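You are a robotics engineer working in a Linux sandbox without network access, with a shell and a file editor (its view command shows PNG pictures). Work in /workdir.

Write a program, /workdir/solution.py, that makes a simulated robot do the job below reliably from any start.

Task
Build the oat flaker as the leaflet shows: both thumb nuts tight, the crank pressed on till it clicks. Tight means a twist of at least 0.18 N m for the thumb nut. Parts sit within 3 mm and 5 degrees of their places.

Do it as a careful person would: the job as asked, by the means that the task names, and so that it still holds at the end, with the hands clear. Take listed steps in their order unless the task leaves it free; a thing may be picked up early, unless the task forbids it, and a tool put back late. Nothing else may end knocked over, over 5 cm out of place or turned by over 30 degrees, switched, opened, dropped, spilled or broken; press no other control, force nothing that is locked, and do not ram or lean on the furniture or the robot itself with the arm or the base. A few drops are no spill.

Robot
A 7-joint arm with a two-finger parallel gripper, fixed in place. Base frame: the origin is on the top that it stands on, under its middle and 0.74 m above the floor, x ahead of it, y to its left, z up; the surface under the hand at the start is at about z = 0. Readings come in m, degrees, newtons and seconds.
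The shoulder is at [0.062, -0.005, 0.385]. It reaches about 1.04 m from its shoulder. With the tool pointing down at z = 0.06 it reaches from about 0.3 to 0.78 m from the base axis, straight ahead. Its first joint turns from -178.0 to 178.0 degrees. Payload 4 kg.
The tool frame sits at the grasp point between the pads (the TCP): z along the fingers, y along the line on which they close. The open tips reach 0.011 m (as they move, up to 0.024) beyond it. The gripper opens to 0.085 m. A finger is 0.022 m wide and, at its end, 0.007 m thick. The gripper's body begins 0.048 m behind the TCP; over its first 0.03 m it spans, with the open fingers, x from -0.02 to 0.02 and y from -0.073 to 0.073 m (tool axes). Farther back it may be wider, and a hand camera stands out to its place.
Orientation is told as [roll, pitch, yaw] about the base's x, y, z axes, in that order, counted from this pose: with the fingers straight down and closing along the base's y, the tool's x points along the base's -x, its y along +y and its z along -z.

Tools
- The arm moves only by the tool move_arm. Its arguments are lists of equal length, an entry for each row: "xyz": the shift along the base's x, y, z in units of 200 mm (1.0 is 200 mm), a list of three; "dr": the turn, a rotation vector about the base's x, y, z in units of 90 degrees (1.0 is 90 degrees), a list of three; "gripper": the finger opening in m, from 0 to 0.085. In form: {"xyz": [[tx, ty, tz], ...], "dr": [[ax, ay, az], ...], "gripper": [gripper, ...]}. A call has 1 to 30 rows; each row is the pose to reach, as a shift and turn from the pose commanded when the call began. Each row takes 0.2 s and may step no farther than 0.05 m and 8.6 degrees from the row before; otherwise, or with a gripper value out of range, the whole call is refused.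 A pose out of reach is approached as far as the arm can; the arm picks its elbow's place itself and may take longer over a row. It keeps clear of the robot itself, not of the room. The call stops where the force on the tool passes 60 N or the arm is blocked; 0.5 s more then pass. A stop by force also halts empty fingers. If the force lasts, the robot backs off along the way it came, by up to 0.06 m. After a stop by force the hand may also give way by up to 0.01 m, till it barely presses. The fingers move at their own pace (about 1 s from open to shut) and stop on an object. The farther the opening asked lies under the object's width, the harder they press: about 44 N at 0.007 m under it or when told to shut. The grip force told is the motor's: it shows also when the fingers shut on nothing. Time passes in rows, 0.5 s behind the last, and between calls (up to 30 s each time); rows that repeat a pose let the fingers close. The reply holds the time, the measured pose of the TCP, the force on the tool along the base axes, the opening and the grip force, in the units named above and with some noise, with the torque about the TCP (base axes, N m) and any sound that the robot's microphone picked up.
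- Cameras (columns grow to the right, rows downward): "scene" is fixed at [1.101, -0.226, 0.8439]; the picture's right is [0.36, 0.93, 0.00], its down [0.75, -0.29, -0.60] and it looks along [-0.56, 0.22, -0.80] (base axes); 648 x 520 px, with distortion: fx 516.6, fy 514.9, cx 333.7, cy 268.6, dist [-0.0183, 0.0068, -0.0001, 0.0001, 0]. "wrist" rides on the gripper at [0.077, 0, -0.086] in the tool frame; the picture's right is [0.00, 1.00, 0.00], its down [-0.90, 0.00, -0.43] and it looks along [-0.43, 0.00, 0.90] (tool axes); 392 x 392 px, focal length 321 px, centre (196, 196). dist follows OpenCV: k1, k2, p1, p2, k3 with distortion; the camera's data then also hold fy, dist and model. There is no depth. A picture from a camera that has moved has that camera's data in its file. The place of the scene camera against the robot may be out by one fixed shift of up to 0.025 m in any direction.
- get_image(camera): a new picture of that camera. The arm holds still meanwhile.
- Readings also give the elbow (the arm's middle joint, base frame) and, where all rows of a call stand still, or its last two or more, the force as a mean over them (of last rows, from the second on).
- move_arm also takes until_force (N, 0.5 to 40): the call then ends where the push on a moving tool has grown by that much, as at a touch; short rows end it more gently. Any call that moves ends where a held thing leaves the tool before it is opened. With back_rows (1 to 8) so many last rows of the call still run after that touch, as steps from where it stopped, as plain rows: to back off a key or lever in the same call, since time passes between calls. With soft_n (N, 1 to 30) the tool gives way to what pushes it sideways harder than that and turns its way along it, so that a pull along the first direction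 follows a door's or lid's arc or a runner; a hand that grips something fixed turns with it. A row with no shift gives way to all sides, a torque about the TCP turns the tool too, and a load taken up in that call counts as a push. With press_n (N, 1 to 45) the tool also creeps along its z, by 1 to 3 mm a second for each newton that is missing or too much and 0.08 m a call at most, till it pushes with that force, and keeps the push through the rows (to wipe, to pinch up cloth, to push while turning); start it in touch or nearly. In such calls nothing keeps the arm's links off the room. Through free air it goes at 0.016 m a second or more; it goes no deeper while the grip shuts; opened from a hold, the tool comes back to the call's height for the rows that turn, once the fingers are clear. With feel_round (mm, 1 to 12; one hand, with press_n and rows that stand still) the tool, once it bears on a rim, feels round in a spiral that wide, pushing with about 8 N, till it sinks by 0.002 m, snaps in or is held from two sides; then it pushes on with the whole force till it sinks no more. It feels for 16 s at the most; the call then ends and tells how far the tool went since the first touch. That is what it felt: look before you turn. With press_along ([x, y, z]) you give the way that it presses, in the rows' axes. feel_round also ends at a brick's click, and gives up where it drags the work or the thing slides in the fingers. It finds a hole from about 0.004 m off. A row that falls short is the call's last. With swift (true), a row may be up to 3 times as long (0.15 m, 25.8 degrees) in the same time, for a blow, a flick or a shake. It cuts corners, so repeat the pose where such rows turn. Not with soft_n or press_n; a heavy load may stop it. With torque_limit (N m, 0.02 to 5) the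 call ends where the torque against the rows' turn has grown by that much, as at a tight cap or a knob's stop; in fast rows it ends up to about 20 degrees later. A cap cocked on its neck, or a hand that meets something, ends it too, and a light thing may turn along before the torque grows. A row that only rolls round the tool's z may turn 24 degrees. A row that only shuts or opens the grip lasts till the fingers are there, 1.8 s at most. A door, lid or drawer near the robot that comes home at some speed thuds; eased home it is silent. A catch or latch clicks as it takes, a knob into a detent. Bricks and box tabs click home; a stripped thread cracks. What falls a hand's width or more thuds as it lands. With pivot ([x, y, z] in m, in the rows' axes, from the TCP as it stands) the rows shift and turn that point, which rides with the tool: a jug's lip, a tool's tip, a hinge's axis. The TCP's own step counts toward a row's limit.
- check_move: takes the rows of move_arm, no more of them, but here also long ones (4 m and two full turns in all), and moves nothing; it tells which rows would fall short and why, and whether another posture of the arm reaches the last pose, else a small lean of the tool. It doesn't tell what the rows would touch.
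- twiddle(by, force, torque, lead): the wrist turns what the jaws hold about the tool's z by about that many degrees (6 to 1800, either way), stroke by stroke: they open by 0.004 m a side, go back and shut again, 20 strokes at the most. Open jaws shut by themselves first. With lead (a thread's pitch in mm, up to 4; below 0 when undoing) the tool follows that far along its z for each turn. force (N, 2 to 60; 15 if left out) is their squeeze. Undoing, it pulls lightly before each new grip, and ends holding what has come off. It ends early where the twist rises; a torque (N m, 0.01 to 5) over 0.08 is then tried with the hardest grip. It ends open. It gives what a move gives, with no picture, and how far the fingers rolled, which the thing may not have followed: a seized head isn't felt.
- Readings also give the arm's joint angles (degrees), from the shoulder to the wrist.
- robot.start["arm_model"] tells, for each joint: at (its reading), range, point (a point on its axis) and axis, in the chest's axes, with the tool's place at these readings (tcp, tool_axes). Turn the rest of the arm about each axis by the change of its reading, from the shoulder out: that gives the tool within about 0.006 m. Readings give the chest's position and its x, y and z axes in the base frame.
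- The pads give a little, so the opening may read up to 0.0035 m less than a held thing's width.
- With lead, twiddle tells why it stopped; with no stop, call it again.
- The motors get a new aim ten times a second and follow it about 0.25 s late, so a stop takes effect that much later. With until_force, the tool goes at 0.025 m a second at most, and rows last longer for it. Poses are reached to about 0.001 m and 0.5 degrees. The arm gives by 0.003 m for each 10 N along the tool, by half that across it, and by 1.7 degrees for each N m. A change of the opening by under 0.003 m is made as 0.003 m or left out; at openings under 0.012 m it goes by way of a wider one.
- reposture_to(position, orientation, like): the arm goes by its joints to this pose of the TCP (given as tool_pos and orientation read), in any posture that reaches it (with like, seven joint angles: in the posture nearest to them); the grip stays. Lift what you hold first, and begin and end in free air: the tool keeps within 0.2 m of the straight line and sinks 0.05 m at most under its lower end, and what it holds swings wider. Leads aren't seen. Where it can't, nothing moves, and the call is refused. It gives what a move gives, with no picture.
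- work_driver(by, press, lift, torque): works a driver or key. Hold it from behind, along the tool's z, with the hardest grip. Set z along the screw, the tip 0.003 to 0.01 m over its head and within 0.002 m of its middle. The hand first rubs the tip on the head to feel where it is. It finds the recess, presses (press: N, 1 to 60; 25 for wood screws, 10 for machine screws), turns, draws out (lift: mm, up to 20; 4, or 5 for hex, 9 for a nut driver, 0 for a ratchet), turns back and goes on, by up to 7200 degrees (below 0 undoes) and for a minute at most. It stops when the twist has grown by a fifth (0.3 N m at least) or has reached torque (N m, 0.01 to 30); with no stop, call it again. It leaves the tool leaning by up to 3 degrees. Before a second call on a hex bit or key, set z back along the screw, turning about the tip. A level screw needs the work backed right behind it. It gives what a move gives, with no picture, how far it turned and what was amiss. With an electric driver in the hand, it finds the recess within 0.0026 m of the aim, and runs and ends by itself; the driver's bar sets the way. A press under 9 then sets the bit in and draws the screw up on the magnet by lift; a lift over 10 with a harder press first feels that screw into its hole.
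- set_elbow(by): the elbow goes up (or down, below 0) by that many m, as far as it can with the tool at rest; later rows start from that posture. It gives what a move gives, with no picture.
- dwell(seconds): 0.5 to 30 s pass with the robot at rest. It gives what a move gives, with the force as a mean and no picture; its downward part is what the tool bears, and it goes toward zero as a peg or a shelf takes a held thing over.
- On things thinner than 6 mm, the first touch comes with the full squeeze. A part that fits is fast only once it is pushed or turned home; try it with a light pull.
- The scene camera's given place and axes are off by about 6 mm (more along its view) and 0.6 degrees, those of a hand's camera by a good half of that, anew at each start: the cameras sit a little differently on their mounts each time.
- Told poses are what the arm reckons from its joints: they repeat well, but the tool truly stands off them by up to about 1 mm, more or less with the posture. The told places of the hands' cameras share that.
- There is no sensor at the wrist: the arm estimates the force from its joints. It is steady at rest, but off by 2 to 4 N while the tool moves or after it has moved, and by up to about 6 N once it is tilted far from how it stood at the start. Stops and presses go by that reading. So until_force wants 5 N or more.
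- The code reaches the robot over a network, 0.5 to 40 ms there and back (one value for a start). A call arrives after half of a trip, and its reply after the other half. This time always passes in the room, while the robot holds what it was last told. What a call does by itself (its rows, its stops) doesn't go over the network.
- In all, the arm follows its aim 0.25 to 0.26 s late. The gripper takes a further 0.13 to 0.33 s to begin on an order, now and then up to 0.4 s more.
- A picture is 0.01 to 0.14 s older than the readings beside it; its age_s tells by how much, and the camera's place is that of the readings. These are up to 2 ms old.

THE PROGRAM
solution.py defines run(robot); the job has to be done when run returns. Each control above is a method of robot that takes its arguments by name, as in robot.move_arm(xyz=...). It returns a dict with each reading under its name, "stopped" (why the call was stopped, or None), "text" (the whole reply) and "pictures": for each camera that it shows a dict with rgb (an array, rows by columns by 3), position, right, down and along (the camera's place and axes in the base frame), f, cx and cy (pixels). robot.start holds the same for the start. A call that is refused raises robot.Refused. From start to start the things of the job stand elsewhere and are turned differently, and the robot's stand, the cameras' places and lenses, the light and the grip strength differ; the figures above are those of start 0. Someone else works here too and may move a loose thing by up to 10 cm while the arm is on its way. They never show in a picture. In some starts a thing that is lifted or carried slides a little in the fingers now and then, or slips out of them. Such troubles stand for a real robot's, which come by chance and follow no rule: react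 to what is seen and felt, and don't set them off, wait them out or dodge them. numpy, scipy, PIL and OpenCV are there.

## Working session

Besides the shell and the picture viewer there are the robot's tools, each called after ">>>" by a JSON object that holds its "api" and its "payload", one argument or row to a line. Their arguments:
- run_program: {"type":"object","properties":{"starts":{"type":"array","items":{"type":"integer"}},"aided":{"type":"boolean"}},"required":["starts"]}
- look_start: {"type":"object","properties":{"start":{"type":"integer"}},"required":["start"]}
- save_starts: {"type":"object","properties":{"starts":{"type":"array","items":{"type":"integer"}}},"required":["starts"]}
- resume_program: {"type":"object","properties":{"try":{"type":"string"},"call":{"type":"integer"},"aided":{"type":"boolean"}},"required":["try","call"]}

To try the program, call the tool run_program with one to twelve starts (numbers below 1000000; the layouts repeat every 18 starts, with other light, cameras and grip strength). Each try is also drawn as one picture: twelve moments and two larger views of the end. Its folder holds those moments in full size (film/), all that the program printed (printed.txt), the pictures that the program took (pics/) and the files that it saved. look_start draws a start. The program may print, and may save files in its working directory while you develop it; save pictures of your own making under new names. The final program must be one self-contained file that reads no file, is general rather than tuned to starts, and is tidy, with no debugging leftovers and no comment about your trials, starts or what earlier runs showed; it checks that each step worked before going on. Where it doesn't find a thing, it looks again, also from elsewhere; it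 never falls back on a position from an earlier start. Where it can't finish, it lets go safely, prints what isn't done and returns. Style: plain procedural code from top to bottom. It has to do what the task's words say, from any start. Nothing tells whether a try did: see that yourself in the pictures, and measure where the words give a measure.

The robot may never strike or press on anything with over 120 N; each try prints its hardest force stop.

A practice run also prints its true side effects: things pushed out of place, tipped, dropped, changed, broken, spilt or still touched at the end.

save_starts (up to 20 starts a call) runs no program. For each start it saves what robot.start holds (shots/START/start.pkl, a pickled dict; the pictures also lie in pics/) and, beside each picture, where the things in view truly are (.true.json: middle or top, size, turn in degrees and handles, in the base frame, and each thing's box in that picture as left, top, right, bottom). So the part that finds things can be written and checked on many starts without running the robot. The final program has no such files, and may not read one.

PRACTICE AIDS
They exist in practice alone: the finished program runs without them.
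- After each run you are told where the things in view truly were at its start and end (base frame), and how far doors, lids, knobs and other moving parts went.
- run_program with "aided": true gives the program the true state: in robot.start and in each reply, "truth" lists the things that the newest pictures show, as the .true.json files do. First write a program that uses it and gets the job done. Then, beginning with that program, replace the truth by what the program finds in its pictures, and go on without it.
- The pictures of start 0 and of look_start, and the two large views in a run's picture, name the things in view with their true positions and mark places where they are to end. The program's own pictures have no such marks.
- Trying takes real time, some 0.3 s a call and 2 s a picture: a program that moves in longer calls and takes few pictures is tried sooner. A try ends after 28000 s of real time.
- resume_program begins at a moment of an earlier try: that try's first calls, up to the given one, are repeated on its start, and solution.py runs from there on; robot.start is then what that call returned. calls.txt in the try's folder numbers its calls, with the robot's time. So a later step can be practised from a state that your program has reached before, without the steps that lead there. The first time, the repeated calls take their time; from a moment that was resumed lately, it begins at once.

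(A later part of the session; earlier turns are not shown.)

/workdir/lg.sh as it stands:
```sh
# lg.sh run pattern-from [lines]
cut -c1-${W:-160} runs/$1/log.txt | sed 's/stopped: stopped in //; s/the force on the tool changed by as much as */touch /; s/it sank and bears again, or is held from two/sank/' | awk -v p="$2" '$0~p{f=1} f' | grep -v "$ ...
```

>>> {"api": "run_program", "payload": {
  "starts": [38,40,41,42,45,46,47,48,49,50,52,53],
  "aided": true
}}

```text
start 38: the program ran to its end; ended at 710 s after 389 calls; force stops 0; side effects: flaker keeper1 on the floor; picture: runs/026_start38/film.png
truly, at the start (base frame, m): flaker frame middle [0.597, -0.042, 0.075], turned -108.0 degrees; flake scoop middle [0.809, -0.39, 0.032], turned 99.0 degrees; bearing bar middle [0.473, -0.159, 0.025], turned -176.0 degrees; keeper bar middle [0.522, -0.244, 0.02], turned -27.0 degrees; bearing bar middle [0.399, -0.059, 0.025], turned 41.0 degrees; keeper bar middle [0.463, 0.085, 0.02], turned 147.0 degrees; drive roller middle [0.336, 0.103, 0.029], turned 45.0 degrees; idle roller middle [0.734, -0.295, 0.029], turned 45.0 degrees; bridge plate middle [0.615, -0.287, 0.026], turned 135.0 degrees; hopper middle [0.378, -0.122, 0.047], turned 59.0 degrees; hopper lid middle [0.254, 0.02, 0.03], turned -152.0 degrees; thumb nut middle [0.695, -0.424, 0.021], turned 99.0 degrees; thumb nut middle [0.378, 0.143, 0.021], turned -160.0 degrees; crank handle middle [0.225, 0.111, 0.024], turned -135.0 degrees
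truly, at the end (base frame, m): flaker frame middle [0.584, -0.071, 0.075], turned -108.0 degrees; flake scoop middle [0.569, -0.069, 0.047], turned -108.0 degrees; bearing bar middle [0.597, -0.03, 0.092], turned -108.0 degrees; keeper bar middle [0.572, -0.11, 0.113], turned 72.0 degrees; bearing bar middle [0.571, -0.111, 0.096], turned 72.0 degrees; drive roller middle [0.566, -0.076, 0.101], turned 175.0 degrees; idle roller middle [0.6, -0.075, 0.099], turned 167.0 degrees; bridge plate middle [0.603, -0.318, 0.026], turned 135.0 degrees; hopper middle [0.367, -0.152, 0.047], turned 59.0 degrees; hopper lid middle [0.244, -0.01, 0.03], turned -152.0 degrees; thumb nut middle [0.683, -0.456, 0.021], turned 99.0 degrees; thumb nut middle [0.369, 0.112, 0.021], turned -161.0 degrees; crank handle middle [0.216, 0.082, 0.024], turned -135.0 degrees
Stopped: dev: Stuck('the keeper was not found'). Not fitted: keeper 2, bridge, nut 1, nut 2, hopper, lid, crank

start 40: the program ran to its end; ended at 829 s after 450 calls; force stops 0; side effects: none; picture: runs/026_start40/film.png
truly, at the start (base frame, m): flaker frame middle [0.59, 0.02, 0.075], turned 150.0 degrees; flake scoop middle [0.275, -0.19, 0.032], turned 45.0 degrees; bearing bar middle [0.459, -0.104, 0.025], turned 165.0 degrees; keeper bar middle [0.351, 0.091, 0.02], turned 153.0 degrees; bearing bar middle [0.668, 0.36, 0.025], turned 86.0 degrees; keeper bar middle [0.672, 0.197, 0.02], turned -72.0 degrees; drive roller middle [0.75, 0.293, 0.029], turned -45.0 degrees; idle roller middle [0.352, -0.105, 0.029], turned -45.0 degrees; bridge plate middle [0.361, 0.014, 0.026], turned 45.0 degrees; hopper middle [0.57, 0.294, 0.047], turned -38.0 degrees; hopper lid middle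 [0.852, 0.272, 0.03], turned -118.0 degrees; thumb nut middle [0.333, -0.255, 0.021], turned 121.0 degrees; thumb nut middle [0.55, 0.156, 0.021], turned 172.0 degrees; crank handle middle [0.758, 0.404, 0.024], turned 135.0 degrees; flaker leaflet middle [0.305, 0.276, 0.133], turned 49.0 degrees; flaker board middle [0.53, 0.106, 0.011], turned 45.0 degrees
truly, at the end (base frame, m): flaker frame middle [0.564, 0.037, 0.075], turned 149.0 degrees; flake scoop middle [0.571, 0.05, 0.047], turned 150.0 degrees; bearing bar middle [0.529, 0.058, 0.096], turned -31.0 degrees; keeper bar middle [0.528, 0.058, 0.112], turned 149.0 degrees; bearing bar middle [0.601, 0.015, 0.093], turned -31.0 degrees; keeper bar middle [0.6, 0.016, 0.11], turned -31.0 degrees; drive roller middle [0.562, 0.056, 0.1], turned -130.0 degrees; idle roller middle [0.556, 0.023, 0.1], turned 68.0 degrees; bridge plate middle [0.517, 0.023, 0.121], turned -14.0 degrees; hopper middle [0.551, 0.305, 0.047], turned -37.0 degrees; hopper lid middle [0.833, 0.286, 0.03], turned -118.0 degrees; thumb nut middle [0.32, -0.247, 0.021], turned 121.0 degrees; thumb nut middle [0.532, 0.167, 0.021], turned 173.0 degrees; crank handle middle [0.737, 0.417, 0.024], turned 136.0 degrees
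Stopped: dev: Stuck('the bridge was not found'). Not fitted: bridge, nut 1, nut 2, hopper, lid, crank

start 41: the program ran to its end; ended at 1886 s after 802 calls; force stops 0; side effects: none; picture: runs/026_start41/film.png
truly, at the start (base frame, m): flaker frame middle [0.389, 0.298, 0.076], turned -23.0 degrees; flake scoop middle [0.428, -0.09, 0.032], turned 90.0 degrees; bearing bar middle [0.509, 0.002, 0.025], turned 79.0 degrees; keeper bar middle [0.529, 0.134, 0.018], turned -123.0 degrees; bearing bar middle [0.532, 0.553, 0.022], turned 91.0 degrees; keeper bar middle [0.397, 0.749, 0.008], turned 4.0 degrees; drive roller middle [0.423, 0.588, 0.029], turned 0.0 degrees; idle roller middle [0.423, 0.025, 0.029], turned 0.0 degrees; bridge plate middle [0.345, 0.115, 0.026], turned 90.0 degrees; hopper middle [0.299, 0.443, 0.047], turned 98.0 degrees; hopper lid middle [0.3, 0.59, 0.03], turned -77.0 degrees; thumb nut middle [0.333, -0.072, 0.021], turned -47.0 degrees; thumb nut middle [0.265, 0.523, 0.013], turned -94.0 degrees; crank handle middle [0.35, 0.671, 0.024], turned 180.0 degrees; flaker leaflet middle [0.132, 0.373, 0.133], turned 95.0 degrees
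truly, at the end (base frame, m): flaker frame middle [0.389, 0.298, 0.076], turned -23.0 degrees; flake scoop middle [0.385, 0.284, 0.048], turned -23.0 degrees; bearing bar middle [0.428, 0.282, 0.095], turned 157.0 degrees; keeper bar middle [0.351, 0.315, 0.112], turned -23.0 degrees; bearing bar middle [0.35, 0.315, 0.095], turned 157.0 degrees; keeper bar middle [0.428, 0.281, 0.112], turned -24.0 degrees; drive roller middle [0.395, 0.279, 0.101], turned -113.0 degrees; idle roller middle [0.397, 0.313, 0.101], turned -113.0 degrees; bridge plate middle [0.389, 0.299, 0.122], turned -23.0 degrees; hopper middle [0.39, 0.299, 0.151], turned 82.0 degrees; hopper lid middle [0.391, 0.298, 0.193], turned -101.0 degrees; thumb nut middle [0.428, 0.281, 0.133], turned -7.0 degrees; thumb nut middle [0.351, 0.314, 0.133], turned 177.0 degrees; crank handle middle [0.466, 0.251, 0.076], turned 67.0 degrees; flaker board middle [0.4, 0.3, 0.011], turned 90.0 degrees; flaker leaflet middle [0.132, 0.373, 0.133], turned 95.0 degrees
The oat flaker is built.

start 42: the program ran to its end; ended at 744 s after 399 calls; force stops 0; side effects: flaker keeper1 on the floor; picture: runs/026_start42/film.png
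truly, at the start (base frame, m): flaker frame middle [0.487, -0.405, 0.075], turned -91.0 degrees; flake scoop middle [0.06, -0.328, 0.032], turned 0.0 degrees; bearing bar middle [0.327, -0.389, 0.025], turned -131.0 degrees; keeper bar middle [0.148, -0.219, 0.02], turned 120.0 degrees; bearing bar middle [0.643, -0.357, 0.025], turned -176.0 degrees; keeper bar middle [0.746, -0.424, 0.019], turned -20.0 degrees; drive roller middle [0.738, -0.323, 0.029], turned -90.0 degrees; idle roller middle [0.175, -0.323, 0.029], turned -90.0 degrees; bridge plate middle [0.265, -0.245, 0.026], turned 0.0 degrees; hopper middle [0.495, -0.182, 0.047], turned 167.0 degrees; hopper lid middle [0.704, -0.201, 0.03], turned 142.0 degrees; thumb nut middle [0.079, -0.437, 0.013], turned -177.0 degrees; thumb nut middle [0.607, -0.189, 0.021], turned 10.0 degrees; crank handle middle [0.822, -0.25, 0.024], turned 90.0 degrees; flaker leaflet middle [0.482, -0.019, 0.133], turned 2.0 degrees; flaker board middle [0.45, -0.3, 0.011], turned 0.0 degrees
truly, at the end (base frame, m): flaker frame middle [0.486, -0.369, 0.075], turned -91.0 degrees; flake scoop middle [0.472, -0.368, 0.047], turned -91.0 degrees; bearing bar middle [0.485, -0.412, 0.094], turned -91.0 degrees; keeper bar middle [0.148, -0.217, 0.02], turned 120.0 degrees; bearing bar middle [0.486, -0.328, 0.095], turned -91.0 degrees; keeper bar middle [0.188, -0.636, -0.734], turned 104.0 degrees; drive roller middle [0.469, -0.383, 0.1], turned 7.0 degrees; idle roller middle [0.501, -0.369, 0.1], turned 173.0 degrees; bridge plate middle [0.265, -0.243, 0.026], turned 0.0 degrees; hopper middle [0.495, -0.179, 0.047], turned 167.0 degrees; hopper lid middle [0.704, -0.198, 0.03], turned 142.0 degrees; thumb nut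 middle [0.079, -0.437, 0.013], turned -177.0 degrees; thumb nut middle [0.607, -0.186, 0.021], turned 10.0 degrees; crank handle middle [0.822, -0.246, 0.024], turned 90.0 degrees; flaker leaflet middle [0.482, -0.019, 0.133], turned 2.0 degrees
Stopped: dev: Stuck('the keeper was not found'). Not fitted: keeper 1, keeper 2, bridge, nut 1, nut 2, hopper, lid, crank

start 45: the program ran to its end; ended at 628 s after 349 calls; force stops 0; side effects: flaker keeper0 on the floor; picture: runs/026_start45/film.png
truly, at the start (base frame, m): flaker frame middle [0.46, -0.01, 0.076], turned -119.0 degrees; flake scoop middle [0.213, -0.19, 0.032], turned 46.0 degrees; bearing bar middle [0.617, 0.14, 0.025], turned 171.0 degrees; keeper bar middle [0.343, 0.118, 0.02], turned -172.0 degrees; bearing bar middle [0.421, 0.189, 0.025], turned -84.0 degrees; keeper bar middle [0.71, 0.218, 0.02], turned -166.0 degrees; drive roller middle [0.682, 0.3, 0.029], turned -44.0 degrees; idle roller middle [0.29, -0.104, 0.029], turned -44.0 degrees; bridge plate middle [0.296, 0.015, 0.026], turned 46.0 degrees; hopper middle [0.486, 0.268, 0.047], turned 128.0 degrees; hopper lid middle [0.556, 0.396, 0.024], turned 106.0 degrees; thumb nut middle [0.562, 0.047, 0.021], turned -134.0 degrees; thumb nut middle [0.738, 0.279, 0.021], turned -144.0 degrees; crank handle middle [0.688, 0.411, 0.024], turned 136.0 degrees; flaker leaflet middle [0.308, 0.353, 0.133], turned 46.0 degrees; flaker board middle [0.465, 0.11, 0.011], turned 46.0 degrees
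truly, at the end (base frame, m): flaker frame middle [0.46, -0.01, 0.076], turned -119.0 degrees; flake scoop middle [0.449, -0.002, 0.048], turned -118.0 degrees; bearing bar middle [0.44, -0.047, 0.096], turned 61.0 degrees; keeper bar middle [0.288, -0.438, -0.732], turned -75.0 degrees; bearing bar middle [0.481, 0.027, 0.096], turned -119.0 degrees; keeper bar middle [0.71, 0.218, 0.02], turned -166.0 degrees; drive roller middle [0.442, -0.013, 0.101], turned 151.0 degrees; idle roller middle [0.474, -0.017, 0.101], turned -29.0 degrees; bridge plate middle [0.296, 0.015, 0.026], turned 46.0 degrees; hopper middle [0.486, 0.268, 0.047], turned 128.0 degrees; hopper lid middle [0.556, 0.397, 0.024], turned 106.0 degrees; thumb nut middle [0.562, 0.047, 0.021], turned -134.0 degrees; thumb nut middle [0.738, 0.279, 0.021], turned -144.0 degrees; crank handle middle [0.688, 0.411, 0.024], turned 136.0 degrees; flaker leaflet middle [0.308, 0.353, 0.133], turned 46.0 degrees
Stopped: dev: Stuck('the keeper was not found'). Not fitted: keeper 1, keeper 2, bridge, nut 1, nut 2, hopper, lid, crank

start 46: the program ran to its end; ended at 1330 s after 553 calls; force stops 0; side effects: none; picture: runs/026_start46/film.png
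truly, at the start (base frame, m): flaker frame middle [0.538, -0.084, 0.076], turned 134.0 degrees; flake scoop middle [0.811, -0.363, 0.032], turned 134.0 degrees; bearing bar middle [0.444, -0.179, 0.025], turned 121.0 degrees; keeper bar middle [0.682, -0.191, 0.02], turned 134.0 degrees; bearing bar middle [0.375, 0.21, 0.025], turned 80.0 degrees; keeper bar middle [0.332, -0.01, 0.02], turned -35.0 degrees; drive roller middle [0.337, 0.122, 0.029], turned 44.0 degrees; idle roller middle [0.727, -0.284, 0.029], turned 44.0 degrees; bridge plate middle [0.609, -0.273, 0.026], turned 134.0 degrees; hopper middle [0.401, -0.132, 0.047], turned -144.0 degrees; hopper lid middle [0.271, 0.053, 0.03], turned 167.0 degrees; thumb nut middle [0.597, -0.012, 0.021], turned -70.0 degrees; thumb nut middle [0.552, 0.062, 0.013], turned 137.0 degrees; crank handle middle [0.226, 0.131, 0.024], turned -136.0 degrees
truly, at the end (base frame, m): flaker frame middle [0.538, -0.084, 0.076], turned 134.0 degrees; flake scoop middle [0.548, -0.075, 0.048], turned 134.0 degrees; bearing bar middle [0.508, -0.054, 0.095], turned -46.0 degrees; keeper bar middle [0.567, -0.114, 0.112], turned 134.0 degrees; bearing bar middle [0.567, -0.115, 0.095], turned 134.0 degrees; keeper bar middle [0.508, -0.054, 0.112], turned -46.0 degrees; drive roller middle [0.539, -0.064, 0.101], turned 44.0 degrees; idle roller middle [0.525, -0.095, 0.101], turned 44.0 degrees; bridge plate middle [0.537, -0.085, 0.122], turned 134.0 degrees; hopper middle [0.537, -0.085, 0.151], turned -135.0 degrees; hopper lid middle [0.537, -0.085, 0.193], turned 131.0 degrees; thumb nut middle [0.567, -0.115, 0.133], turned -144.0 degrees; thumb nut middle [0.509, -0.054, 0.133], turned -32.0 degrees; crank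 handle middle [0.486, -0.008, 0.076], turned 43.0 degrees; flaker board middle [0.52, -0.102, 0.011], turned 134.0 degrees; flaker leaflet middle [0.348, -0.319, 0.133], turned 136.0 degrees
The oat flaker is built.

start 47: the program ran to its end; ended at 1529 s after 645 calls; force stops 0; side effects: none; picture: runs/026_start47/film.png
truly, at the start (base frame, m): flaker frame middle [0.584, 0.023, 0.076], turned -60.0 degrees; flake scoop middle [0.823, -0.288, 0.032], turned 135.0 degrees; bearing bar middle [0.8, -0.156, 0.025], turned 149.0 degrees; keeper bar middle [0.717, -0.324, 0.02], turned -115.0 degrees; bearing bar middle [0.436, 0.096, 0.025], turned 36.0 degrees; keeper bar middle [0.361, -0.017, 0.02], turned -41.0 degrees; drive roller middle [0.339, 0.187, 0.029], turned 45.0 degrees; idle roller middle [0.738, -0.211, 0.029], turned 45.0 degrees; bridge plate middle [0.619, -0.202, 0.026], turned 135.0 degrees; hopper middle [0.499, -0.142, 0.047], turned 101.0 degrees; hopper lid middle [0.274, 0.033, 0.025], turned 29.0 degrees; thumb nut middle [0.867, -0.18, 0.013], turned -53.0 degrees; thumb nut middle [0.35, 0.251, 0.021], turned 8.0 degrees; crank handle middle [0.228, 0.194, 0.024], turned -135.0 degrees; flaker board middle [0.527, -0.033, 0.011], turned 135.0 degrees
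truly, at the end (base frame, m): flaker frame middle [0.584, 0.025, 0.076], turned -60.0 degrees; flake scoop middle [0.572, 0.019, 0.048], turned -60.0 degrees; bearing bar middle [0.606, -0.012, 0.095], turned 120.0 degrees; keeper bar middle [0.605, -0.011, 0.112], turned -60.0 degrees; bearing bar middle [0.564, 0.062, 0.095], turned -60.0 degrees; keeper bar middle [0.563, 0.061, 0.112], turned -60.0 degrees; drive roller middle [0.578, 0.006, 0.101], turned 30.0 degrees; idle roller middle [0.599, 0.032, 0.101], turned 29.0 degrees; bridge plate middle [0.585, 0.024, 0.122], turned 120.0 degrees; hopper middle [0.585, 0.024, 0.151], turned 116.0 degrees; hopper lid middle [0.587, 0.026, 0.197], turned 70.0 degrees; thumb nut middle [0.564, 0.061, 0.133], turned -79.0 degrees; crank handle middle [0.228, 0.194, 0.024], turned -135.0 degrees; flaker board middle [0.527, -0.033, 0.011], turned 135.0 degrees
Stopped: dev: Stuck('the lid was not found'). Not fitted: lid, crank

start 48: the program ran to its end; ended at 284 s after 123 calls; force stops 0; side effects: none; picture: runs/026_start48/film.png
truly, at the start (base frame, m): flaker frame middle [0.565, -0.076, 0.076], turned -165.0 degrees; flake scoop middle [0.812, -0.361, 0.032], turned 135.0 degrees; bearing bar middle [0.89, -0.329, 0.025], turned 49.0 degrees; keeper bar middle [0.681, -0.191, 0.02], turned 135.0 degrees; bearing bar middle [0.175, 0.028, 0.008], turned 63.0 degrees; keeper bar middle [0.433, 0.062, 0.02], turned 135.0 degrees; drive roller middle [0.332, 0.119, 0.029], turned 45.0 degrees; idle roller middle [0.727, -0.283, 0.029], turned 45.0 degrees; bridge plate middle [0.608, -0.273, 0.026], turned 135.0 degrees; hopper middle [0.422, -0.141, 0.047], turned 22.0 degrees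; hopper lid middle [0.355, -0.07, 0.03], turned 24.0 degrees; thumb nut middle [0.483, -0.223, 0.021], turned -49.0 degrees; thumb nut middle [0.323, 0.225, 0.021], turned 120.0 degrees; crank handle middle [0.222, 0.127, 0.024], turned -135.0 degrees; flaker board middle [0.518, -0.103, 0.011], turned 135.0 degrees
truly, at the end (base frame, m): flaker frame middle [0.565, -0.076, 0.076], turned -165.0 degrees; flake scoop middle [0.562, -0.063, 0.048], turned -165.0 degrees; bearing bar middle [0.89, -0.329, 0.025], turned 49.0 degrees; keeper bar middle [0.681, -0.191, 0.02], turned 135.0 degrees; bearing bar middle [0.177, 0.032, 0.008], turned 60.0 degrees; keeper bar middle [0.433, 0.062, 0.02], turned 135.0 degrees; drive roller middle [0.332, 0.119, 0.029], turned 45.0 degrees; idle roller middle [0.727, -0.283, 0.029], turned 45.0 degrees; bridge plate middle [0.608, -0.273, 0.026], turned 135.0 degrees; hopper middle [0.422, -0.141, 0.047], turned 22.0 degrees; hopper lid middle [0.355, -0.07, 0.03], turned 24.0 degrees; thumb nut middle [0.483, -0.223, 0.021], turned -49.0 degrees; thumb nut middle [0.323, 0.225, 0.021], turned 120.0 degrees; crank handle middle [0.222, 0.127, 0.024], turned -135.0 degrees; flaker board middle [0.518, -0.103, 0.011], turned 135.0 degrees
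Stopped: dev: TooMany(). Not fitted: bearing 1, bearing 2, idle roller, drive roller, keeper 1, keeper 2, bridge, nut 1, nut 2, hopper, lid, crank

start 49: the program ran to its end; ended at 1323 s after 553 calls; force stops 0; side effects: none; picture: runs/026_start49/film.png
truly, at the start (base frame, m): flaker frame middle [0.569, 0.002, 0.076], turned 146.0 degrees; flake scoop middle [0.826, -0.291, 0.032], turned 135.0 degrees; bearing bar middle [0.526, -0.188, 0.025], turned -144.0 degrees; keeper bar middle [0.629, -0.317, 0.006], turned -134.0 degrees; bearing bar middle [0.464, 0.096, 0.025], turned -50.0 degrees; keeper bar middle [0.274, 0.083, 0.02], turned -85.0 degrees; drive roller middle [0.343, 0.185, 0.029], turned 45.0 degrees; idle roller middle [0.741, -0.213, 0.029], turned 45.0 degrees; bridge plate middle [0.622, -0.205, 0.026], turned 135.0 degrees; hopper middle [0.398, 0.022, 0.047], turned -53.0 degrees; hopper lid middle [0.44, -0.092, 0.03], turned -32.0 degrees; thumb nut middle [0.82, -0.14, 0.01], turned 20.0 degrees; thumb nut middle [0.417, 0.271, 0.013], turned 133.0 degrees; crank handle middle [0.232, 0.192, 0.024], turned -135.0 degrees
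truly, at the end (base frame, m): flaker frame middle [0.569, 0.002, 0.076], turned 146.0 degrees; flake scoop middle [0.577, 0.013, 0.048], turned 146.0 degrees; bearing bar middle [0.603, -0.021, 0.095], turned -34.0 degrees; keeper bar middle [0.604, -0.021, 0.112], turned -34.0 degrees; bearing bar middle [0.533, 0.026, 0.095], turned -34.0 degrees; keeper bar middle [0.533, 0.026, 0.112], turned 146.0 degrees; drive roller middle [0.566, 0.022, 0.101], turned 56.0 degrees; idle roller middle [0.558, -0.01, 0.101], turned 55.0 degrees; bridge plate middle [0.569, 0.002, 0.122], turned 146.0 degrees; hopper middle [0.568, 0.002, 0.151], turned -61.0 degrees; hopper lid middle [0.567, 0.002, 0.193], turned -15.0 degrees; thumb nut middle [0.534, 0.026, 0.133], turned 16.0 degrees; thumb nut middle [0.604, -0.022, 0.133], turned 71.0 degrees; crank handle middle [0.501, 0.064, 0.076], turned -124.0 degrees; flaker board middle [0.53, -0.035, 0.011], turned 135.0 degrees; flaker leaflet middle [0.34, -0.246, 0.133], turned 138.0 degrees
The oat flaker is built.

start 50: the program ran to its end; ended at 1456 s after 574 calls; force stops 0; side effects: none; picture: runs/026_start50/film.png
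truly, at the start (base frame, m): flaker frame middle [0.548, 0.088, 0.076], turned 45.0 degrees; flake scoop middle [0.218, -0.142, 0.032], turned -124.0 degrees; bearing bar middle [0.426, -0.158, 0.025], turned -45.0 degrees; keeper bar middle [0.397, 0.151, 0.019], turned 80.0 degrees; bearing bar middle [0.649, 0.161, 0.025], turned -131.0 degrees; keeper bar middle [0.748, 0.16, 0.02], turned -133.0 degrees; drive roller middle [0.75, 0.293, 0.029], turned -45.0 degrees; idle roller middle [0.352, -0.105, 0.029], turned -45.0 degrees; bridge plate middle [0.361, 0.014, 0.026], turned 45.0 degrees; hopper middle [0.531, 0.247, 0.047], turned 88.0 degrees; hopper lid middle [0.63, 0.343, 0.03], turned 71.0 degrees; thumb nut middle [0.336, -0.25, 0.021], turned 178.0 degrees; thumb nut middle [0.686, 0.223, 0.021], turned 112.0 degrees; crank handle middle [0.758, 0.404, 0.024], turned 135.0 degrees; flaker board middle [0.53, 0.106, 0.011], turned 45.0 degrees
truly, at the end (base frame, m): flaker frame middle [0.548, 0.088, 0.076], turned 45.0 degrees; flake scoop middle [0.56, 0.078, 0.048], turned 45.0 degrees; bearing bar middle [0.578, 0.118, 0.095], turned -135.0 degrees; keeper bar middle [0.578, 0.118, 0.112], turned 45.0 degrees; bearing bar middle [0.518, 0.058, 0.096], turned -135.0 degrees; keeper bar middle [0.518, 0.059, 0.112], turned 44.0 degrees; drive roller middle [0.568, 0.085, 0.101], turned 135.0 degrees; idle roller middle [0.537, 0.099, 0.101], turned -46.0 degrees; bridge plate middle [0.548, 0.089, 0.122], turned 45.0 degrees; hopper middle [0.531, 0.247, 0.047], turned 88.0 degrees; hopper lid middle [0.63, 0.343, 0.03], turned 71.0 degrees; thumb nut middle [0.518, 0.059, 0.133], turned -4.0 degrees; thumb nut middle [0.578, 0.118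, 0.133], turned 91.0 degrees; crank handle middle [0.758, 0.404, 0.024], turned 135.0 degrees; flaker leaflet middle [0.333, 0.304, 0.133], turned 45.0 degrees; flaker board middle [0.53, 0.106, 0.011], turned 45.0 degrees
Stopped: dev: Stuck('the nut was not found'). Not fitted: nut 2, hopper, lid, crank

start 52: the program ran to its end; ended at 1177 s after 605 calls; force stops 0; side effects: none; picture: runs/026_start52/film.png
truly, at the start (base frame, m): flaker frame middle [0.431, 0.393, 0.075], turned 100.0 degrees; flake scoop middle [0.834, 0.32, 0.032], turned 179.0 degrees; bearing bar middle [0.644, 0.409, 0.025], turned 93.0 degrees; keeper bar middle [0.758, 0.179, 0.02], turned -158.0 degrees; bearing bar middle [0.32, 0.353, 0.025], turned 179.0 degrees; keeper bar middle [0.408, 0.186, 0.02], turned -139.0 degrees; drive roller middle [0.156, 0.323, 0.029], turned 89.0 degrees; idle roller middle [0.719, 0.316, 0.029], turned 89.0 degrees; bridge plate middle [0.628, 0.239, 0.026], turned 179.0 degrees; hopper middle [0.271, 0.217, 0.047], turned 16.0 degrees; hopper lid middle [0.188, 0.262, 0.03], turned 1.0 degrees; thumb nut middle [0.863, 0.444, 0.007], turned -73.0 degrees; thumb nut middle [0.044, 0.341, 0.021], turned -35.0 degrees; crank handle middle [0.072, 0.251, 0.024], turned -91.0 degrees; flaker board middle [0.444, 0.296, 0.011], turned 179.0 degrees; flaker leaflet middle [0.45, 0.02, 0.133], turned 180.0 degrees
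truly, at the end (base frame, m): flaker frame middle [0.437, 0.378, 0.075], turned 99.0 degrees; flake scoop middle [0.45, 0.379, 0.047], turned 98.0 degrees; bearing bar middle [0.43, 0.42, 0.093], turned 99.0 degrees; keeper bar middle [0.431, 0.421, 0.109], turned -81.0 degrees; bearing bar middle [0.443, 0.337, 0.095], turned 98.0 degrees; keeper bar middle [0.444, 0.337, 0.112], turned -82.0 degrees; drive roller middle [0.45, 0.394, 0.099], turned -162.0 degrees; idle roller middle [0.421, 0.378, 0.1], turned 0.0 degrees; bridge plate middle [0.437, 0.379, 0.121], turned -81.0 degrees; hopper middle [0.277, 0.195, 0.047], turned 17.0 degrees; hopper lid middle [0.193, 0.239, 0.03], turned 2.0 degrees; thumb nut middle [0.244, 0.345, 0.027], turned -150.0 degrees; thumb nut middle [0.443, 0.338, 0.133], turned -108.0 degrees; crank handle middle [0.077, 0.227, 0.024], turned -90.0 degrees; flaker board middle [0.449, 0.277, 0.011], turned -180.0 degrees; flaker leaflet middle [0.45, 0.02, 0.133], turned 180.0 degrees
Stopped: dev: TooMany(). Not fitted: nut 2, hopper, lid, crank

start 53: the program ran to its end; ended at 1393 s after 609 calls; force stops 0; side effects: none; picture: runs/026_start53/film.png
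truly, at the start (base frame, m): flaker frame middle [0.586, -0.09, 0.076], turned -36.0 degrees; flake scoop middle [0.812, -0.38, 0.032], turned 132.0 degrees; bearing bar middle [0.654, -0.166, 0.025], turned 132.0 degrees; keeper bar middle [0.689, -0.204, 0.02], turned 132.0 degrees; bearing bar middle [0.502, -0.24, 0.025], turned 48.0 degrees; keeper bar middle [0.422, 0.151, 0.02], turned -145.0 degrees; drive roller middle [0.353, 0.119, 0.029], turned 42.0 degrees; idle roller middle [0.731, -0.298, 0.029], turned 42.0 degrees; bridge plate middle [0.613, -0.284, 0.026], turned 132.0 degrees; hopper middle [0.373, -0.017, 0.047], turned 4.0 degrees; hopper lid middle [0.248, 0.005, 0.025], turned -52.0 degrees; thumb nut middle [0.799, -0.232, 0.021], turned 80.0 degrees; thumb nut middle [0.412, -0.099, 0.021], turned 106.0 degrees; crank handle middle [0.243, 0.132, 0.024], turned -138.0 degrees; flaker leaflet middle [0.401, -0.36, 0.133], turned 138.0 degrees
truly, at the end (base frame, m): flaker frame middle [0.586, -0.09, 0.076], turned -36.0 degrees; flake scoop middle [0.578, -0.102, 0.048], turned -35.0 degrees; bearing bar middle [0.62, -0.114, 0.095], turned 144.0 degrees; keeper bar middle [0.62, -0.113, 0.112], turned 144.0 degrees; bearing bar middle [0.552, -0.065, 0.095], turned 144.0 degrees; keeper bar middle [0.552, -0.065, 0.112], turned -36.0 degrees; drive roller middle [0.587, -0.11, 0.101], turned -126.0 degrees; idle roller middle [0.595, -0.078, 0.101], turned 54.0 degrees; bridge plate middle [0.586, -0.089, 0.122], turned 144.0 degrees; hopper middle [0.586, -0.09, 0.151], turned 6.0 degrees; hopper lid middle [0.586, -0.091, 0.193], turned 124.0 degrees; thumb nut middle [0.552, -0.065, 0.133], turned 67.0 degrees; thumb nut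 middle [0.62, -0.114, 0.133], turned 123.0 degrees; crank handle middle [0.65, -0.155, 0.076], turned 68.0 degrees; flaker board middle [0.529, -0.11, 0.011], turned 132.0 degrees; flaker leaflet middle [0.401, -0.36, 0.133], turned 138.0 degrees
The oat flaker is built.
```

```bash
cd /workdir; W=170 V="get_image\|let_go\|feel left [01]\|moved" bash lg.sh 026_start45 "INSTALL keeper 1" 70
```

```text
437s #248 INSTALL keeper 1
444s #252    recognise keeper 1 q=0.94 ('[342.8 119.4 20.0]', 'up [0.0 -0.0 10.0]')
444s #252   locate keeper 1 True turn[-0.3 -0.1 0.1] shift[0.2 0.1 -0.6] ERR[-0.2 1.4 0.0] tilt 0/0
444s #252   plan keeper 1 cost 7.0 x1 w16 G[0.0 0.0 32.7] dir[0.0 0.0 -10.0] tilts 0,0 open 30 5s
468s #262    grip q=0.76 turn[0.0 -0.0 0.0] shift[-1.4 0.2 -0.0] ERR[0.6 -0.6 0.0] tilt 0/1
468s #262   take keeper 1 True w 0.0161 F 36.5
468s #263    reposture_to stopped: the held thing left the tool; the commanded pose is now the me F [1.5, 2.6, 0.9] w 0.0 {'heard': 'thud, thud'}
474s #263    travel failed
474s #263   bring_to_seat False
474s #263   put_aside None
474s #264    move_arm stopped: None F [1.2, 2.4, 0.2] w 0.0 {'heard': 'thud'}
478s #267    frame True turn[0.0 0.0 0.0] shift[0.2 -0.4 -0.0] ERR[-1.6 -1.1 1.0] tilt 0/0
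478s #267   locate_frame None
486s #273    recognise keeper 1 q=0.00 
486s #273    recognise keeper 1 q=0.27 ('[316.5 19.5 22.0]', 'up [-10.0 0.0 -0.0]')
492s #277    recognise keeper 1 q=0.36 ('[500.9 43.2 20.0]', 'up [-0.0 0.0 10.0]')
492s #277    recognise keeper 1 q=0.41 ('[314.4 16.9 20.0]', 'up [-0.0 0.0 10.0]')
492s #277    recognise keeper 1 q=0.00 
499s #281    recognise keeper 1 q=0.36 ('[441.6 -67.6 20.0]', 'up [0.0 -0.0 10.0]')
499s #281    recognise keeper 1 q=0.32 ('[536.0 38.3 50.6]', 'up [-1.5 -6.8 7.2]')
499s #281    recognise keeper 1 q=0.46 ('[315.8 15.3 20.0]', 'up [0.0 0.0 10.0]')
506s #285    recognise keeper 1 q=0.47 ('[308.4 6.5 20.0]', 'up [-0.0 -0.0 10.0]')
506s #285    recognise keeper 1 q=0.46 ('[313.1 11.6 20.0]', 'up [-0.0 0.0 10.0]')
506s #285    recognise keeper 1 q=0.00 
513s #289    recognise keeper 1 q=0.38 ('[313.5 11.9 20.0]', 'up [-0.0 0.0 10.0]')
513s #289    recognise keeper 1 q=0.00 
513s #289    recognise keeper 1 q=0.00 
536s #303    recognise keeper 1 q=0.10 ('[122.9 24.8 45.5]', 'up [1.4 -8.6 4.9]')
536s #303    recognise keeper 1 q=0.00 
536s #303    recognise keeper 1 q=0.01 ('[95.4 -106.0 45.3]', 'up [4.1 -8.2 4.1]')
536s #303    recognise keeper 1 q=0.35 ('[681.9 411.7 20.0]', 'up [0.0 -0.0 10.0]')
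536s #303    recognise keeper 1 q=0.15 ('[75.9 -97.1 35.1]', 'up [-0.3 6.3 7.7]')
536s #303    recognise keeper 1 q=0.00 
563s #318    recognise keeper 1 q=0.00 
563s #318    recognise keeper 1 q=0.00 
563s #318    recognise keeper 1 q=0.32 ('[384.1 -349.7 48.0]', 'up [-0.0 -10.0 -0.0]')
563s #318    recognise keeper 1 q=0.29 ('[682.2 410.5 20.0]', 'up [-0.0 -0.0 10.0]')
563s #318    recognise keeper 1 q=0.30 ('[681.9 410.5 20.0]', 'up [-0.0 0.0 10.0]')
590s #333    recognise keeper 1 q=0.00 
590s #333    recognise keeper 1 q=0.17 ('[323.6 -384.8 6.0]', 'up [-0.0 0.0 10.0]')
590s #333    recognise keeper 1 q=0.19 ('[943.8 254.9 48.0]', 'up [-0.0 -10.0 -0.0]')
590s #333    recognise keeper 1 q=0.33 ('[678.5 418.4 20.0]', 'up [0.0 0.0 10.0]')
590s #333    recognise keeper 1 q=0.00 
590s #333    recognise keeper 1 q=0.00 
622s #348    recognise keeper 1 q=0.00 
622s #348    recognise keeper 1 q=0.00 
622s #348    recognise keeper 1 q=0.33 ('[680.3 415.5 20.0]', 'up [-0.0 0.0 10.0]')
622s #348    recognise keeper 1 q=0.42 ('[660.1 457.9 53.4]', 'up [1.4 6.7 7.3]')
622s #348    recognise keeper 1 q=0.00 
622s #348    recognise keeper 1 q=0.29 ('[54.9 -282.9 6.0]', 'up [0.0 -0.0 10.0]')
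622s #348   locate keeper 1 False  
622s #348 FAILED keeper 1 Stuck('the keeper was not found')
```

```bash
cd /workdir && W=170 V="get_image\|let_go" bash lg.sh 026_start42 "stock" 30; echo ......; W=170 V="get_image\|let_go\|feel left [01]" bash lg.sh 026_start42 "INSTALL idle" 110
```

```text
47s #26 stock None mount turn[0.1 -0.2 -0.0] shift[-1.0 1.5 3.2] missing []
47s #26 INSTALL scoop
85s #30    feel left 0.8 F [1.3 -0.8 -0.1]
89s #31    feel left 8.5 F [0.3 -11.7 -1.2]
90s #32    feel left 5.0 F [0.0 -15.8 -0.7]
91s #33    feel left 4.6 F [-0.8 -15.1 2.0]
106s #45    frame True turn[-0.0 1.2 0.0] shift[-0.4 -1.7 -0.1] ERR[0.1 -0.3 -0.0] tilt 1/1
106s #45   measure_frame True
128s #59   board turn[-0.0 0.0 0.1] shift[0.3 2.5 -0.0]
138s #64    recognise scoop q=0.98 ('[59.8 -326.4 31.9]', 'up [0.0 -0.0 10.0]')
138s #64   locate scoop True turn[0.0 1.0 0.1] shift[-0.3 0.4 -0.5] ERR[-0.2 0.6 -0.1] tilt 0/0
138s #64   plan scoop cost 4.9 x1 w2 G[0.0 -41.6 54.2] dir[0.0 0.0 -10.0] tilts 0,1 open 16 1s
157s #71    feel left 0.2 F [0.6 -1.4 -0.3]
160s #74    grip q=0.79 turn[0.0 -0.1 -0.0] shift[0.8 0.1 -0.0] ERR[-1.3 -0.6 -0.1] tilt 0/0
160s #74   take scoop True w 0.0027 F 33.6
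168s #76    grip q=0.88 turn[-0.1 -0.1 0.1] shift[0.1 0.1 0.0] ERR[-1.0 0.3 -0.4] tilt 1/1
168s #76    frame True turn[0.0 -0.0 -0.0] shift[0.2 0.6 0.0] ERR[0.3 -0.3 0.2] tilt 1/1
174s #79    feel left 0.5 F [0.5 -2.0 0.2]
174s #80    grip q=0.86 turn[-0.1 -0.1 0.1] shift[0.1 0.1 0.0] ERR[-0.8 0.7 0.3] tilt 1/1
174s #80    frame True turn[-0.0 -0.0 0.5] shift[-0.9 0.3 -0.0] ERR[-0.5 -0.6 0.2] tilt 1/1
176s #82    feel left 0.6 F [0.5 -0.4 0.5]
179s #83    feel left 0.6 F [0.4 -0.9 0.8]
180s #84    feel left 1.0 F [0.3 -0.7 2.9]
180s #84   bring_to_seat True
188s #90    frame True turn[0.0 -0.0 -0.4] shift[0.9 -1.2 0.0] ERR[0.2 -0.7 -0.1] tilt 1/1
188s #90   check_seat scoop True turn[0.0 0.0 0.0] shift[-0.7 1.3 0.0] seen turn[0.1 0.9 0.3] shift[-0.7 1.3 -0.1] ERR[0.3 0.1 -0.7] tilt 1/1
188s #90 INSTALLED scoop
188s #90 INSTALL bearing 1
197s #95    recognise bearing 1 q=1.00 ('[642.8 -353.9 24.7]', 'up [-0.0 0.0 10.0]')
197s #95    way round margin 0.22 views 2 turned 0 up [-0.0 0.0 10.0]
......
302s #162 INSTALL idle roller
309s #166    recognise idle roller q=0.85 ('[174.0 -320.7 29.4]', 'up [-0.1 0.2 10.0]')
309s #166   locate idle roller True turn[0.0 0.0 0.2] shift[-0.9 0.6 0.1] ERR[-1.0 0.3 0.4] tilt 90/90
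309s #166   plan idle roller cost 3.7 x1 w30 G[0.0 0.0 16.9] dir[0.0 0.0 -10.0] tilts 1,5 open 44 0s
323s #176    grip q=0.89 turn[-0.0 0.0 -0.0] shift[1.5 0.0 -0.0] ERR[-0.6 -0.9 -0.3] tilt 90/90
323s #176   take idle roller True w 0.0296 F 38.8
332s #180    grip q=0.86 turn[0.0 0.0 -0.0] shift[0.1 0.0 -0.0] ERR[0.2 0.2 -0.1] tilt 89/91
332s #180    frame True turn[-0.0 -0.0 0.1] shift[0.5 0.4 0.0] ERR[0.5 0.5 0.2] tilt 1/1
336s #184    grip q=0.87 turn[0.0 0.0 0.0] shift[0.0 0.0 -0.0] ERR[0.6 0.5 -0.4] tilt 89/91
336s #184    frame True turn[0.0 -0.0 -0.0] shift[-0.1 -0.1 -0.0] ERR[0.5 0.6 0.2] tilt 1/1
338s #186    move_arm row 8: touch F [0.8, -1.2, -1.1] w 0.0296 {}
340s #186   bring_to_seat True
348s #192    frame True turn[0.0 0.0 -0.1] shift[0.0 -0.6 0.0] ERR[1.2 -0.0 -0.3] tilt 1/1
348s #192   check_seat idle roller True turn[0.0 0.0 0.0] shift[-0.2 0.3 0.0] seen turn[0.0 -0.3 0.0] shift[-0.2 0.3 2.5] ERR[-0.4 -1.0 0.1] tilt 89/91
348s #192 INSTALLED idle roller
348s #192 INSTALL drive roller
354s #196    recognise drive roller q=0.92 ('[737.8 -320.0 29.7]', 'up [-0.0 -0.2 10.0]')
354s #196   locate drive roller True turn[-0.0 0.1 -0.1] shift[-0.8 -0.1 0.0] ERR[-0.2 -0.0 0.7] tilt 90/90
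354s #196   plan drive roller cost 7.5 x1 w64 G[0.0 -3.5 23.5] dir[0.0 0.0 -10.0] tilts 11,1 open 78 3s
372s #204    grip q=0.83 turn[-0.0 0.0 0.0] shift[0.5 0.0 -0.0] ERR[0.3 -0.6 -0.5] tilt 90/90
372s #204   take drive roller True w 0.065 F 38.4
377s #207    grip q=0.86 turn[-0.0 -0.0 0.0] shift[-0.2 0.0 -0.0] ERR[-0.7 -0.0 -0.8] tilt 91/91
377s #207    frame True turn[-0.0 -0.0 0.0] shift[0.3 0.6 0.0] ERR[-0.5 0.8 0.2] tilt 1/1
382s #211    grip q=0.85 turn[0.0 -0.0 -0.0] shift[0.0 0.0 -0.0] ERR[-0.9 -0.5 -0.5] tilt 91/91
382s #211    frame True turn[0.0 0.0 -0.1] shift[-0.2 -0.2 -0.0] ERR[-0.7 0.5 0.2] tilt 1/1
385s #213   bring_to_seat True
393s #219    frame True turn[0.0 -0.0 0.0] shift[-0.1 0.3 -0.0] ERR[-0.4 -0.3 0.4] tilt 1/1
393s #219   check_seat drive roller True turn[0.0 0.0 0.0] shift[-0.4 -0.3 0.0] seen turn[0.0 0.3 0.0] shift[-0.4 -0.8 0.9] ERR[0.6 0.8 -0.2] tilt 91/91
393s #219 INSTALLED drive roller
393s #219 INSTALL keeper 1
402s #224    recognise keeper 1 q=0.97 ('[745.5 -421.0 18.6]', 'up [-0.9 2.5 9.6]')
402s #224   locate keeper 1 True turn[-0.6 0.0 -0.0] shift[-0.7 2.9 -1.4] ERR[-0.5 0.0 -0.4] tilt 15/16
402s #224   plan keeper 1 None 3s
415s #228    move_arm stopped: None F [-0.5, -0.5, 6.7] w 0.0 {}
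415s #228      moved (tool axes) turn[-0.1 -0.1 0.0] shift[0.9 -1.5 1.3]
416s #229    move_arm stopped: None F [4.2, -2.7, 7.3] w 0.0 {}
416s #229      moved (tool axes) turn[0.7 0.2 -0.1] shift[23.9 80.6 -19.1]
423s #230    move_arm stopped: None F [5.2, -2.8, 7.8] w 0.0 {}
423s #230      moved (tool axes) turn[-0.5 -0.3 0.2] shift[8.4 31.6 -8.1]
427s #231   drag True
432s #235    recognise keeper 1 q=0.48 ('[629.6 -394.5 54.2]', 'up [-5.4 -7.4 -4.0]')
432s #235    recognise keeper 1 q=0.58 ('[623.9 -392.9 52.2]', 'up [-5.7 7.5 -3.3]')
432s #235    recognise keeper 1 q=0.00 
438s #239    recognise keeper 1 q=0.44 ('[579.5 -382.5 54.6]', 'up [1.8 -5.9 7.9]')
438s #239    recognise keeper 1 q=0.31 ('[377.8 -557.4 6.0]', 'up [-0.0 -0.0 10.0]')
438s #239    recognise keeper 1 q=0.22 ('[429.0 -556.6 6.0]', 'up [-0.0 0.0 10.0]')
444s #243    recognise keeper 1 q=0.34 ('[539.2 -389.3 20.0]', 'up [0.0 0.0 10.0]')
444s #243    recognise keeper 1 q=0.42 ('[364.8 -567.4 6.0]', 'up [0.0 -0.0 10.0]')
444s #243    recognise keeper 1 q=0.39 ('[404.2 -512.8 6.0]', 'up [0.0 -0.0 10.0]')
458s #249    recognise keeper 1 q=0.52 ('[594.5 -394.9 63.3]', 'up [-0.4 -9.4 3.4]')
458s #249    recognise keeper 1 q=0.51 ('[594.5 -395.2 62.7]', 'up [-0.4 -9.4 3.4]')
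458s #249    recognise keeper 1 q=0.51 ('[594.5 -395.2 62.8]', 'up [-0.4 -9.4 3.4]')
458s #249    recognise keeper 1 q=0.00 
458s #249    recognise keeper 1 q=0.33 ('[613.3 -394.0 53.4]', 'up [1.1 -7.5 6.6]')
458s #249    recognise keeper 1 q=0.50 ('[594.7 -395.3 62.5]', 'up [-0.3 -9.4 3.5]')
469s #254    recognise keeper 1 q=0.57 ('[613.8 -360.4 84.4]', 'up [-1.9 3.9 9.0]')
469s #254    recognise keeper 1 q=0.51 ('[615.4 -367.6 42.2]', 'up [1.0 5.5 8.3]')
469s #254    recognise keeper 1 q=0.60 ('[645.5 -348.0 22.0]', 'up [-10.0 0.0 0.0]')
478s #259    recognise keeper 1 q=0.46 ('[663.6 -323.6 62.0]', 'up [-0.0 -10.0 0.0]')
478s #259    recognise keeper 1 q=0.52 ('[678.7 -316.3 22.0]', 'up [-10.0 -0.0 0.0]')
478s #259    recognise keeper 1 q=0.43 ('[678.6 -316.3 22.0]', 'up [-10.0 0.0 -0.0]')
488s #263    recognise keeper 1 q=0.38 ('[723.4 -312.2 20.1]', 'up [0.0 -0.0 10.0]')
488s #263    recognise keeper 1 q=0.48 ('[724.2 -310.9 22.1]', 'up [-10.0 -0.0 -0.0]')
488s #263    recognise keeper 1 q=0.53 ('[808.7 -468.3 34.3]', 'up [-8.0 -5.1 3.1]')
497s #267    recognise keeper 1 q=0.58 ('[488.8 -333.3 130.1]', 'up [-1.0 1.8 9.8]')
497s #267    recognise keeper 1 q=0.00 
497s #267    recognise keeper 1 q=0.00 
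503s #271    recognise keeper 1 q=0.63 ('[481.7 -347.9 146.8]', 'up [1.7 6.0 7.8]')
503s #271    recognise keeper 1 q=0.00 
503s #271    recognise keeper 1 q=0.00 
510s #275    recognise keeper 1 q=0.56 ('[482.9 -320.7 186.2]', 'up [-4.7 -5.0 7.2]')
510s #275    recognise keeper 1 q=0.00 
510s #275    recognise keeper 1 q=0.00 
518s #279    recognise keeper 1 q=0.30 ('[483.4 -413.8 109.9]', 'up [-0.2 0.0 10.0]')
518s #279    recognise keeper 1 q=0.00 
518s #279    recognise keeper 1 q=0.00 
541s #293    recognise keeper 1 q=0.46 ('[315.2 -374.2 20.0]', 'up [0.0 -0.0 10.0]')
541s #293    recognise keeper 1 q=0.30 ('[551.7 -396.7 20.0]', 'up [-0.0 -0.0 10.0]')
541s #293    recognise keeper 1 q=0.00 
541s #293    recognise keeper 1 q=0.29 ('[136.2 -138.3 48.0]', 'up [-0.0 -10.0 -0.0]')
541s #293    recognise keeper 1 q=0.51 ('[115.6 -196.8 43.9]', 'up [3.8 6.7 6.4]')
541s #293    recognise keeper 1 q=0.03 ('[93.1 -155.5 20.0]', 'up [-0.0 -0.0 10.0]')
551s #297    recognise keeper 1 q=0.48 ('[286.8 -377.4 39.0]', 'up [-3.2 9.2 2.4]')
551s #297    recognise keeper 1 q=0.59 ('[276.4 -381.7 61.5]', 'up [-2.6 -9.2 2.9]')
551s #297    recognise keeper 1 q=0.31 ('[284.5 -370.8 62.0]', 'up [0.0 -10.0 -0.0]')
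558s #302    recognise keeper 1 q=0.48 ('[252.6 -375.7 67.9]', 'up [0.4 -8.5 5.2]')
558s #302    recognise keeper 1 q=0.48 ('[258.7 -373.6 59.0]', 'up [-5.1 8.2 -2.6]')
558s #302    recognise keeper 1 q=0.00 
563s #306    recognise keeper 1 q=0.52 ('[216.7 -370.8 69.7]', 'up [-1.1 1.2 9.9]')
563s #306    recognise keeper 1 q=0.00 
563s #306    recognise keeper 1 q=0.58 ('[206.8 -350.0 64.9]', 'up [-6.3 -7.7 -1.4]')
563s #306   locate keeper 1 True turn[81.1 95.5 -88.0] shift[-427.7 74.5 52.9] ERR[-77.2 60.0 -63.1] tilt 98/55
563s #306   plan keeper 1 cost 18.4 x2 w12 G[-6.9 -7.9 6.0] dir[2.6 9.7 0.0] tilts 25,15 open 26 40s
563s #307    move_arm stopped: None F [2.1, -0.9, -0.1] w 0.0258 {'heard': 'thud, thud'}
602s #310   take keeper 1 False w 0.0258 F 0.1
610s #316    recognise keeper 1 q=0.10 ('[227.4 -309.8 85.1]', 'up [-4.8 8.2 3.3]')
610s #316    recognise keeper 1 q=0.00 
610s #316    recognise keeper 1 q=0.00 
620s #322    recognise keeper 1 q=0.00 
620s #322    recognise keeper 1 q=0.40 ('[-20.7 -547.0 6.0]', 'up [-0.0 -0.0 10.0]')
620s #322    recognise keeper 1 q=0.33 ('[110.5 -581.7 8.0]', 'up [-10.0 -0.0 0.0]')
620s #322    recognise keeper 1 q=0.27 ('[119.5 -547.5 6.0]', 'up [0.0 -0.0 10.0]')
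620s #322    recognise keeper 1 q=0.39 ('[-22.1 -547.3 6.0]', 'up [0.0 0.0 10.0]')
620s #322    recognise keeper 1 q=0.36 ('[112.1 -592.1 6.0]', 'up [-0.0 0.0 10.0]')
628s #326    recognise keeper 1 q=0.25 ('[473.8 -305.9 20.0]', 'up [0.0 0.0 10.0]')
628s #326    recognise keeper 1 q=0.00 
628s #326    recognise keeper 1 q=0.00 
635s #330    recognise keeper 1 q=0.32 ('[496.2 -431.4 19.5]', 'up [0.0 0.0 10.0]')
635s #330    recognise keeper 1 q=0.00 
635s #330    recognise keeper 1 q=0.00 
```

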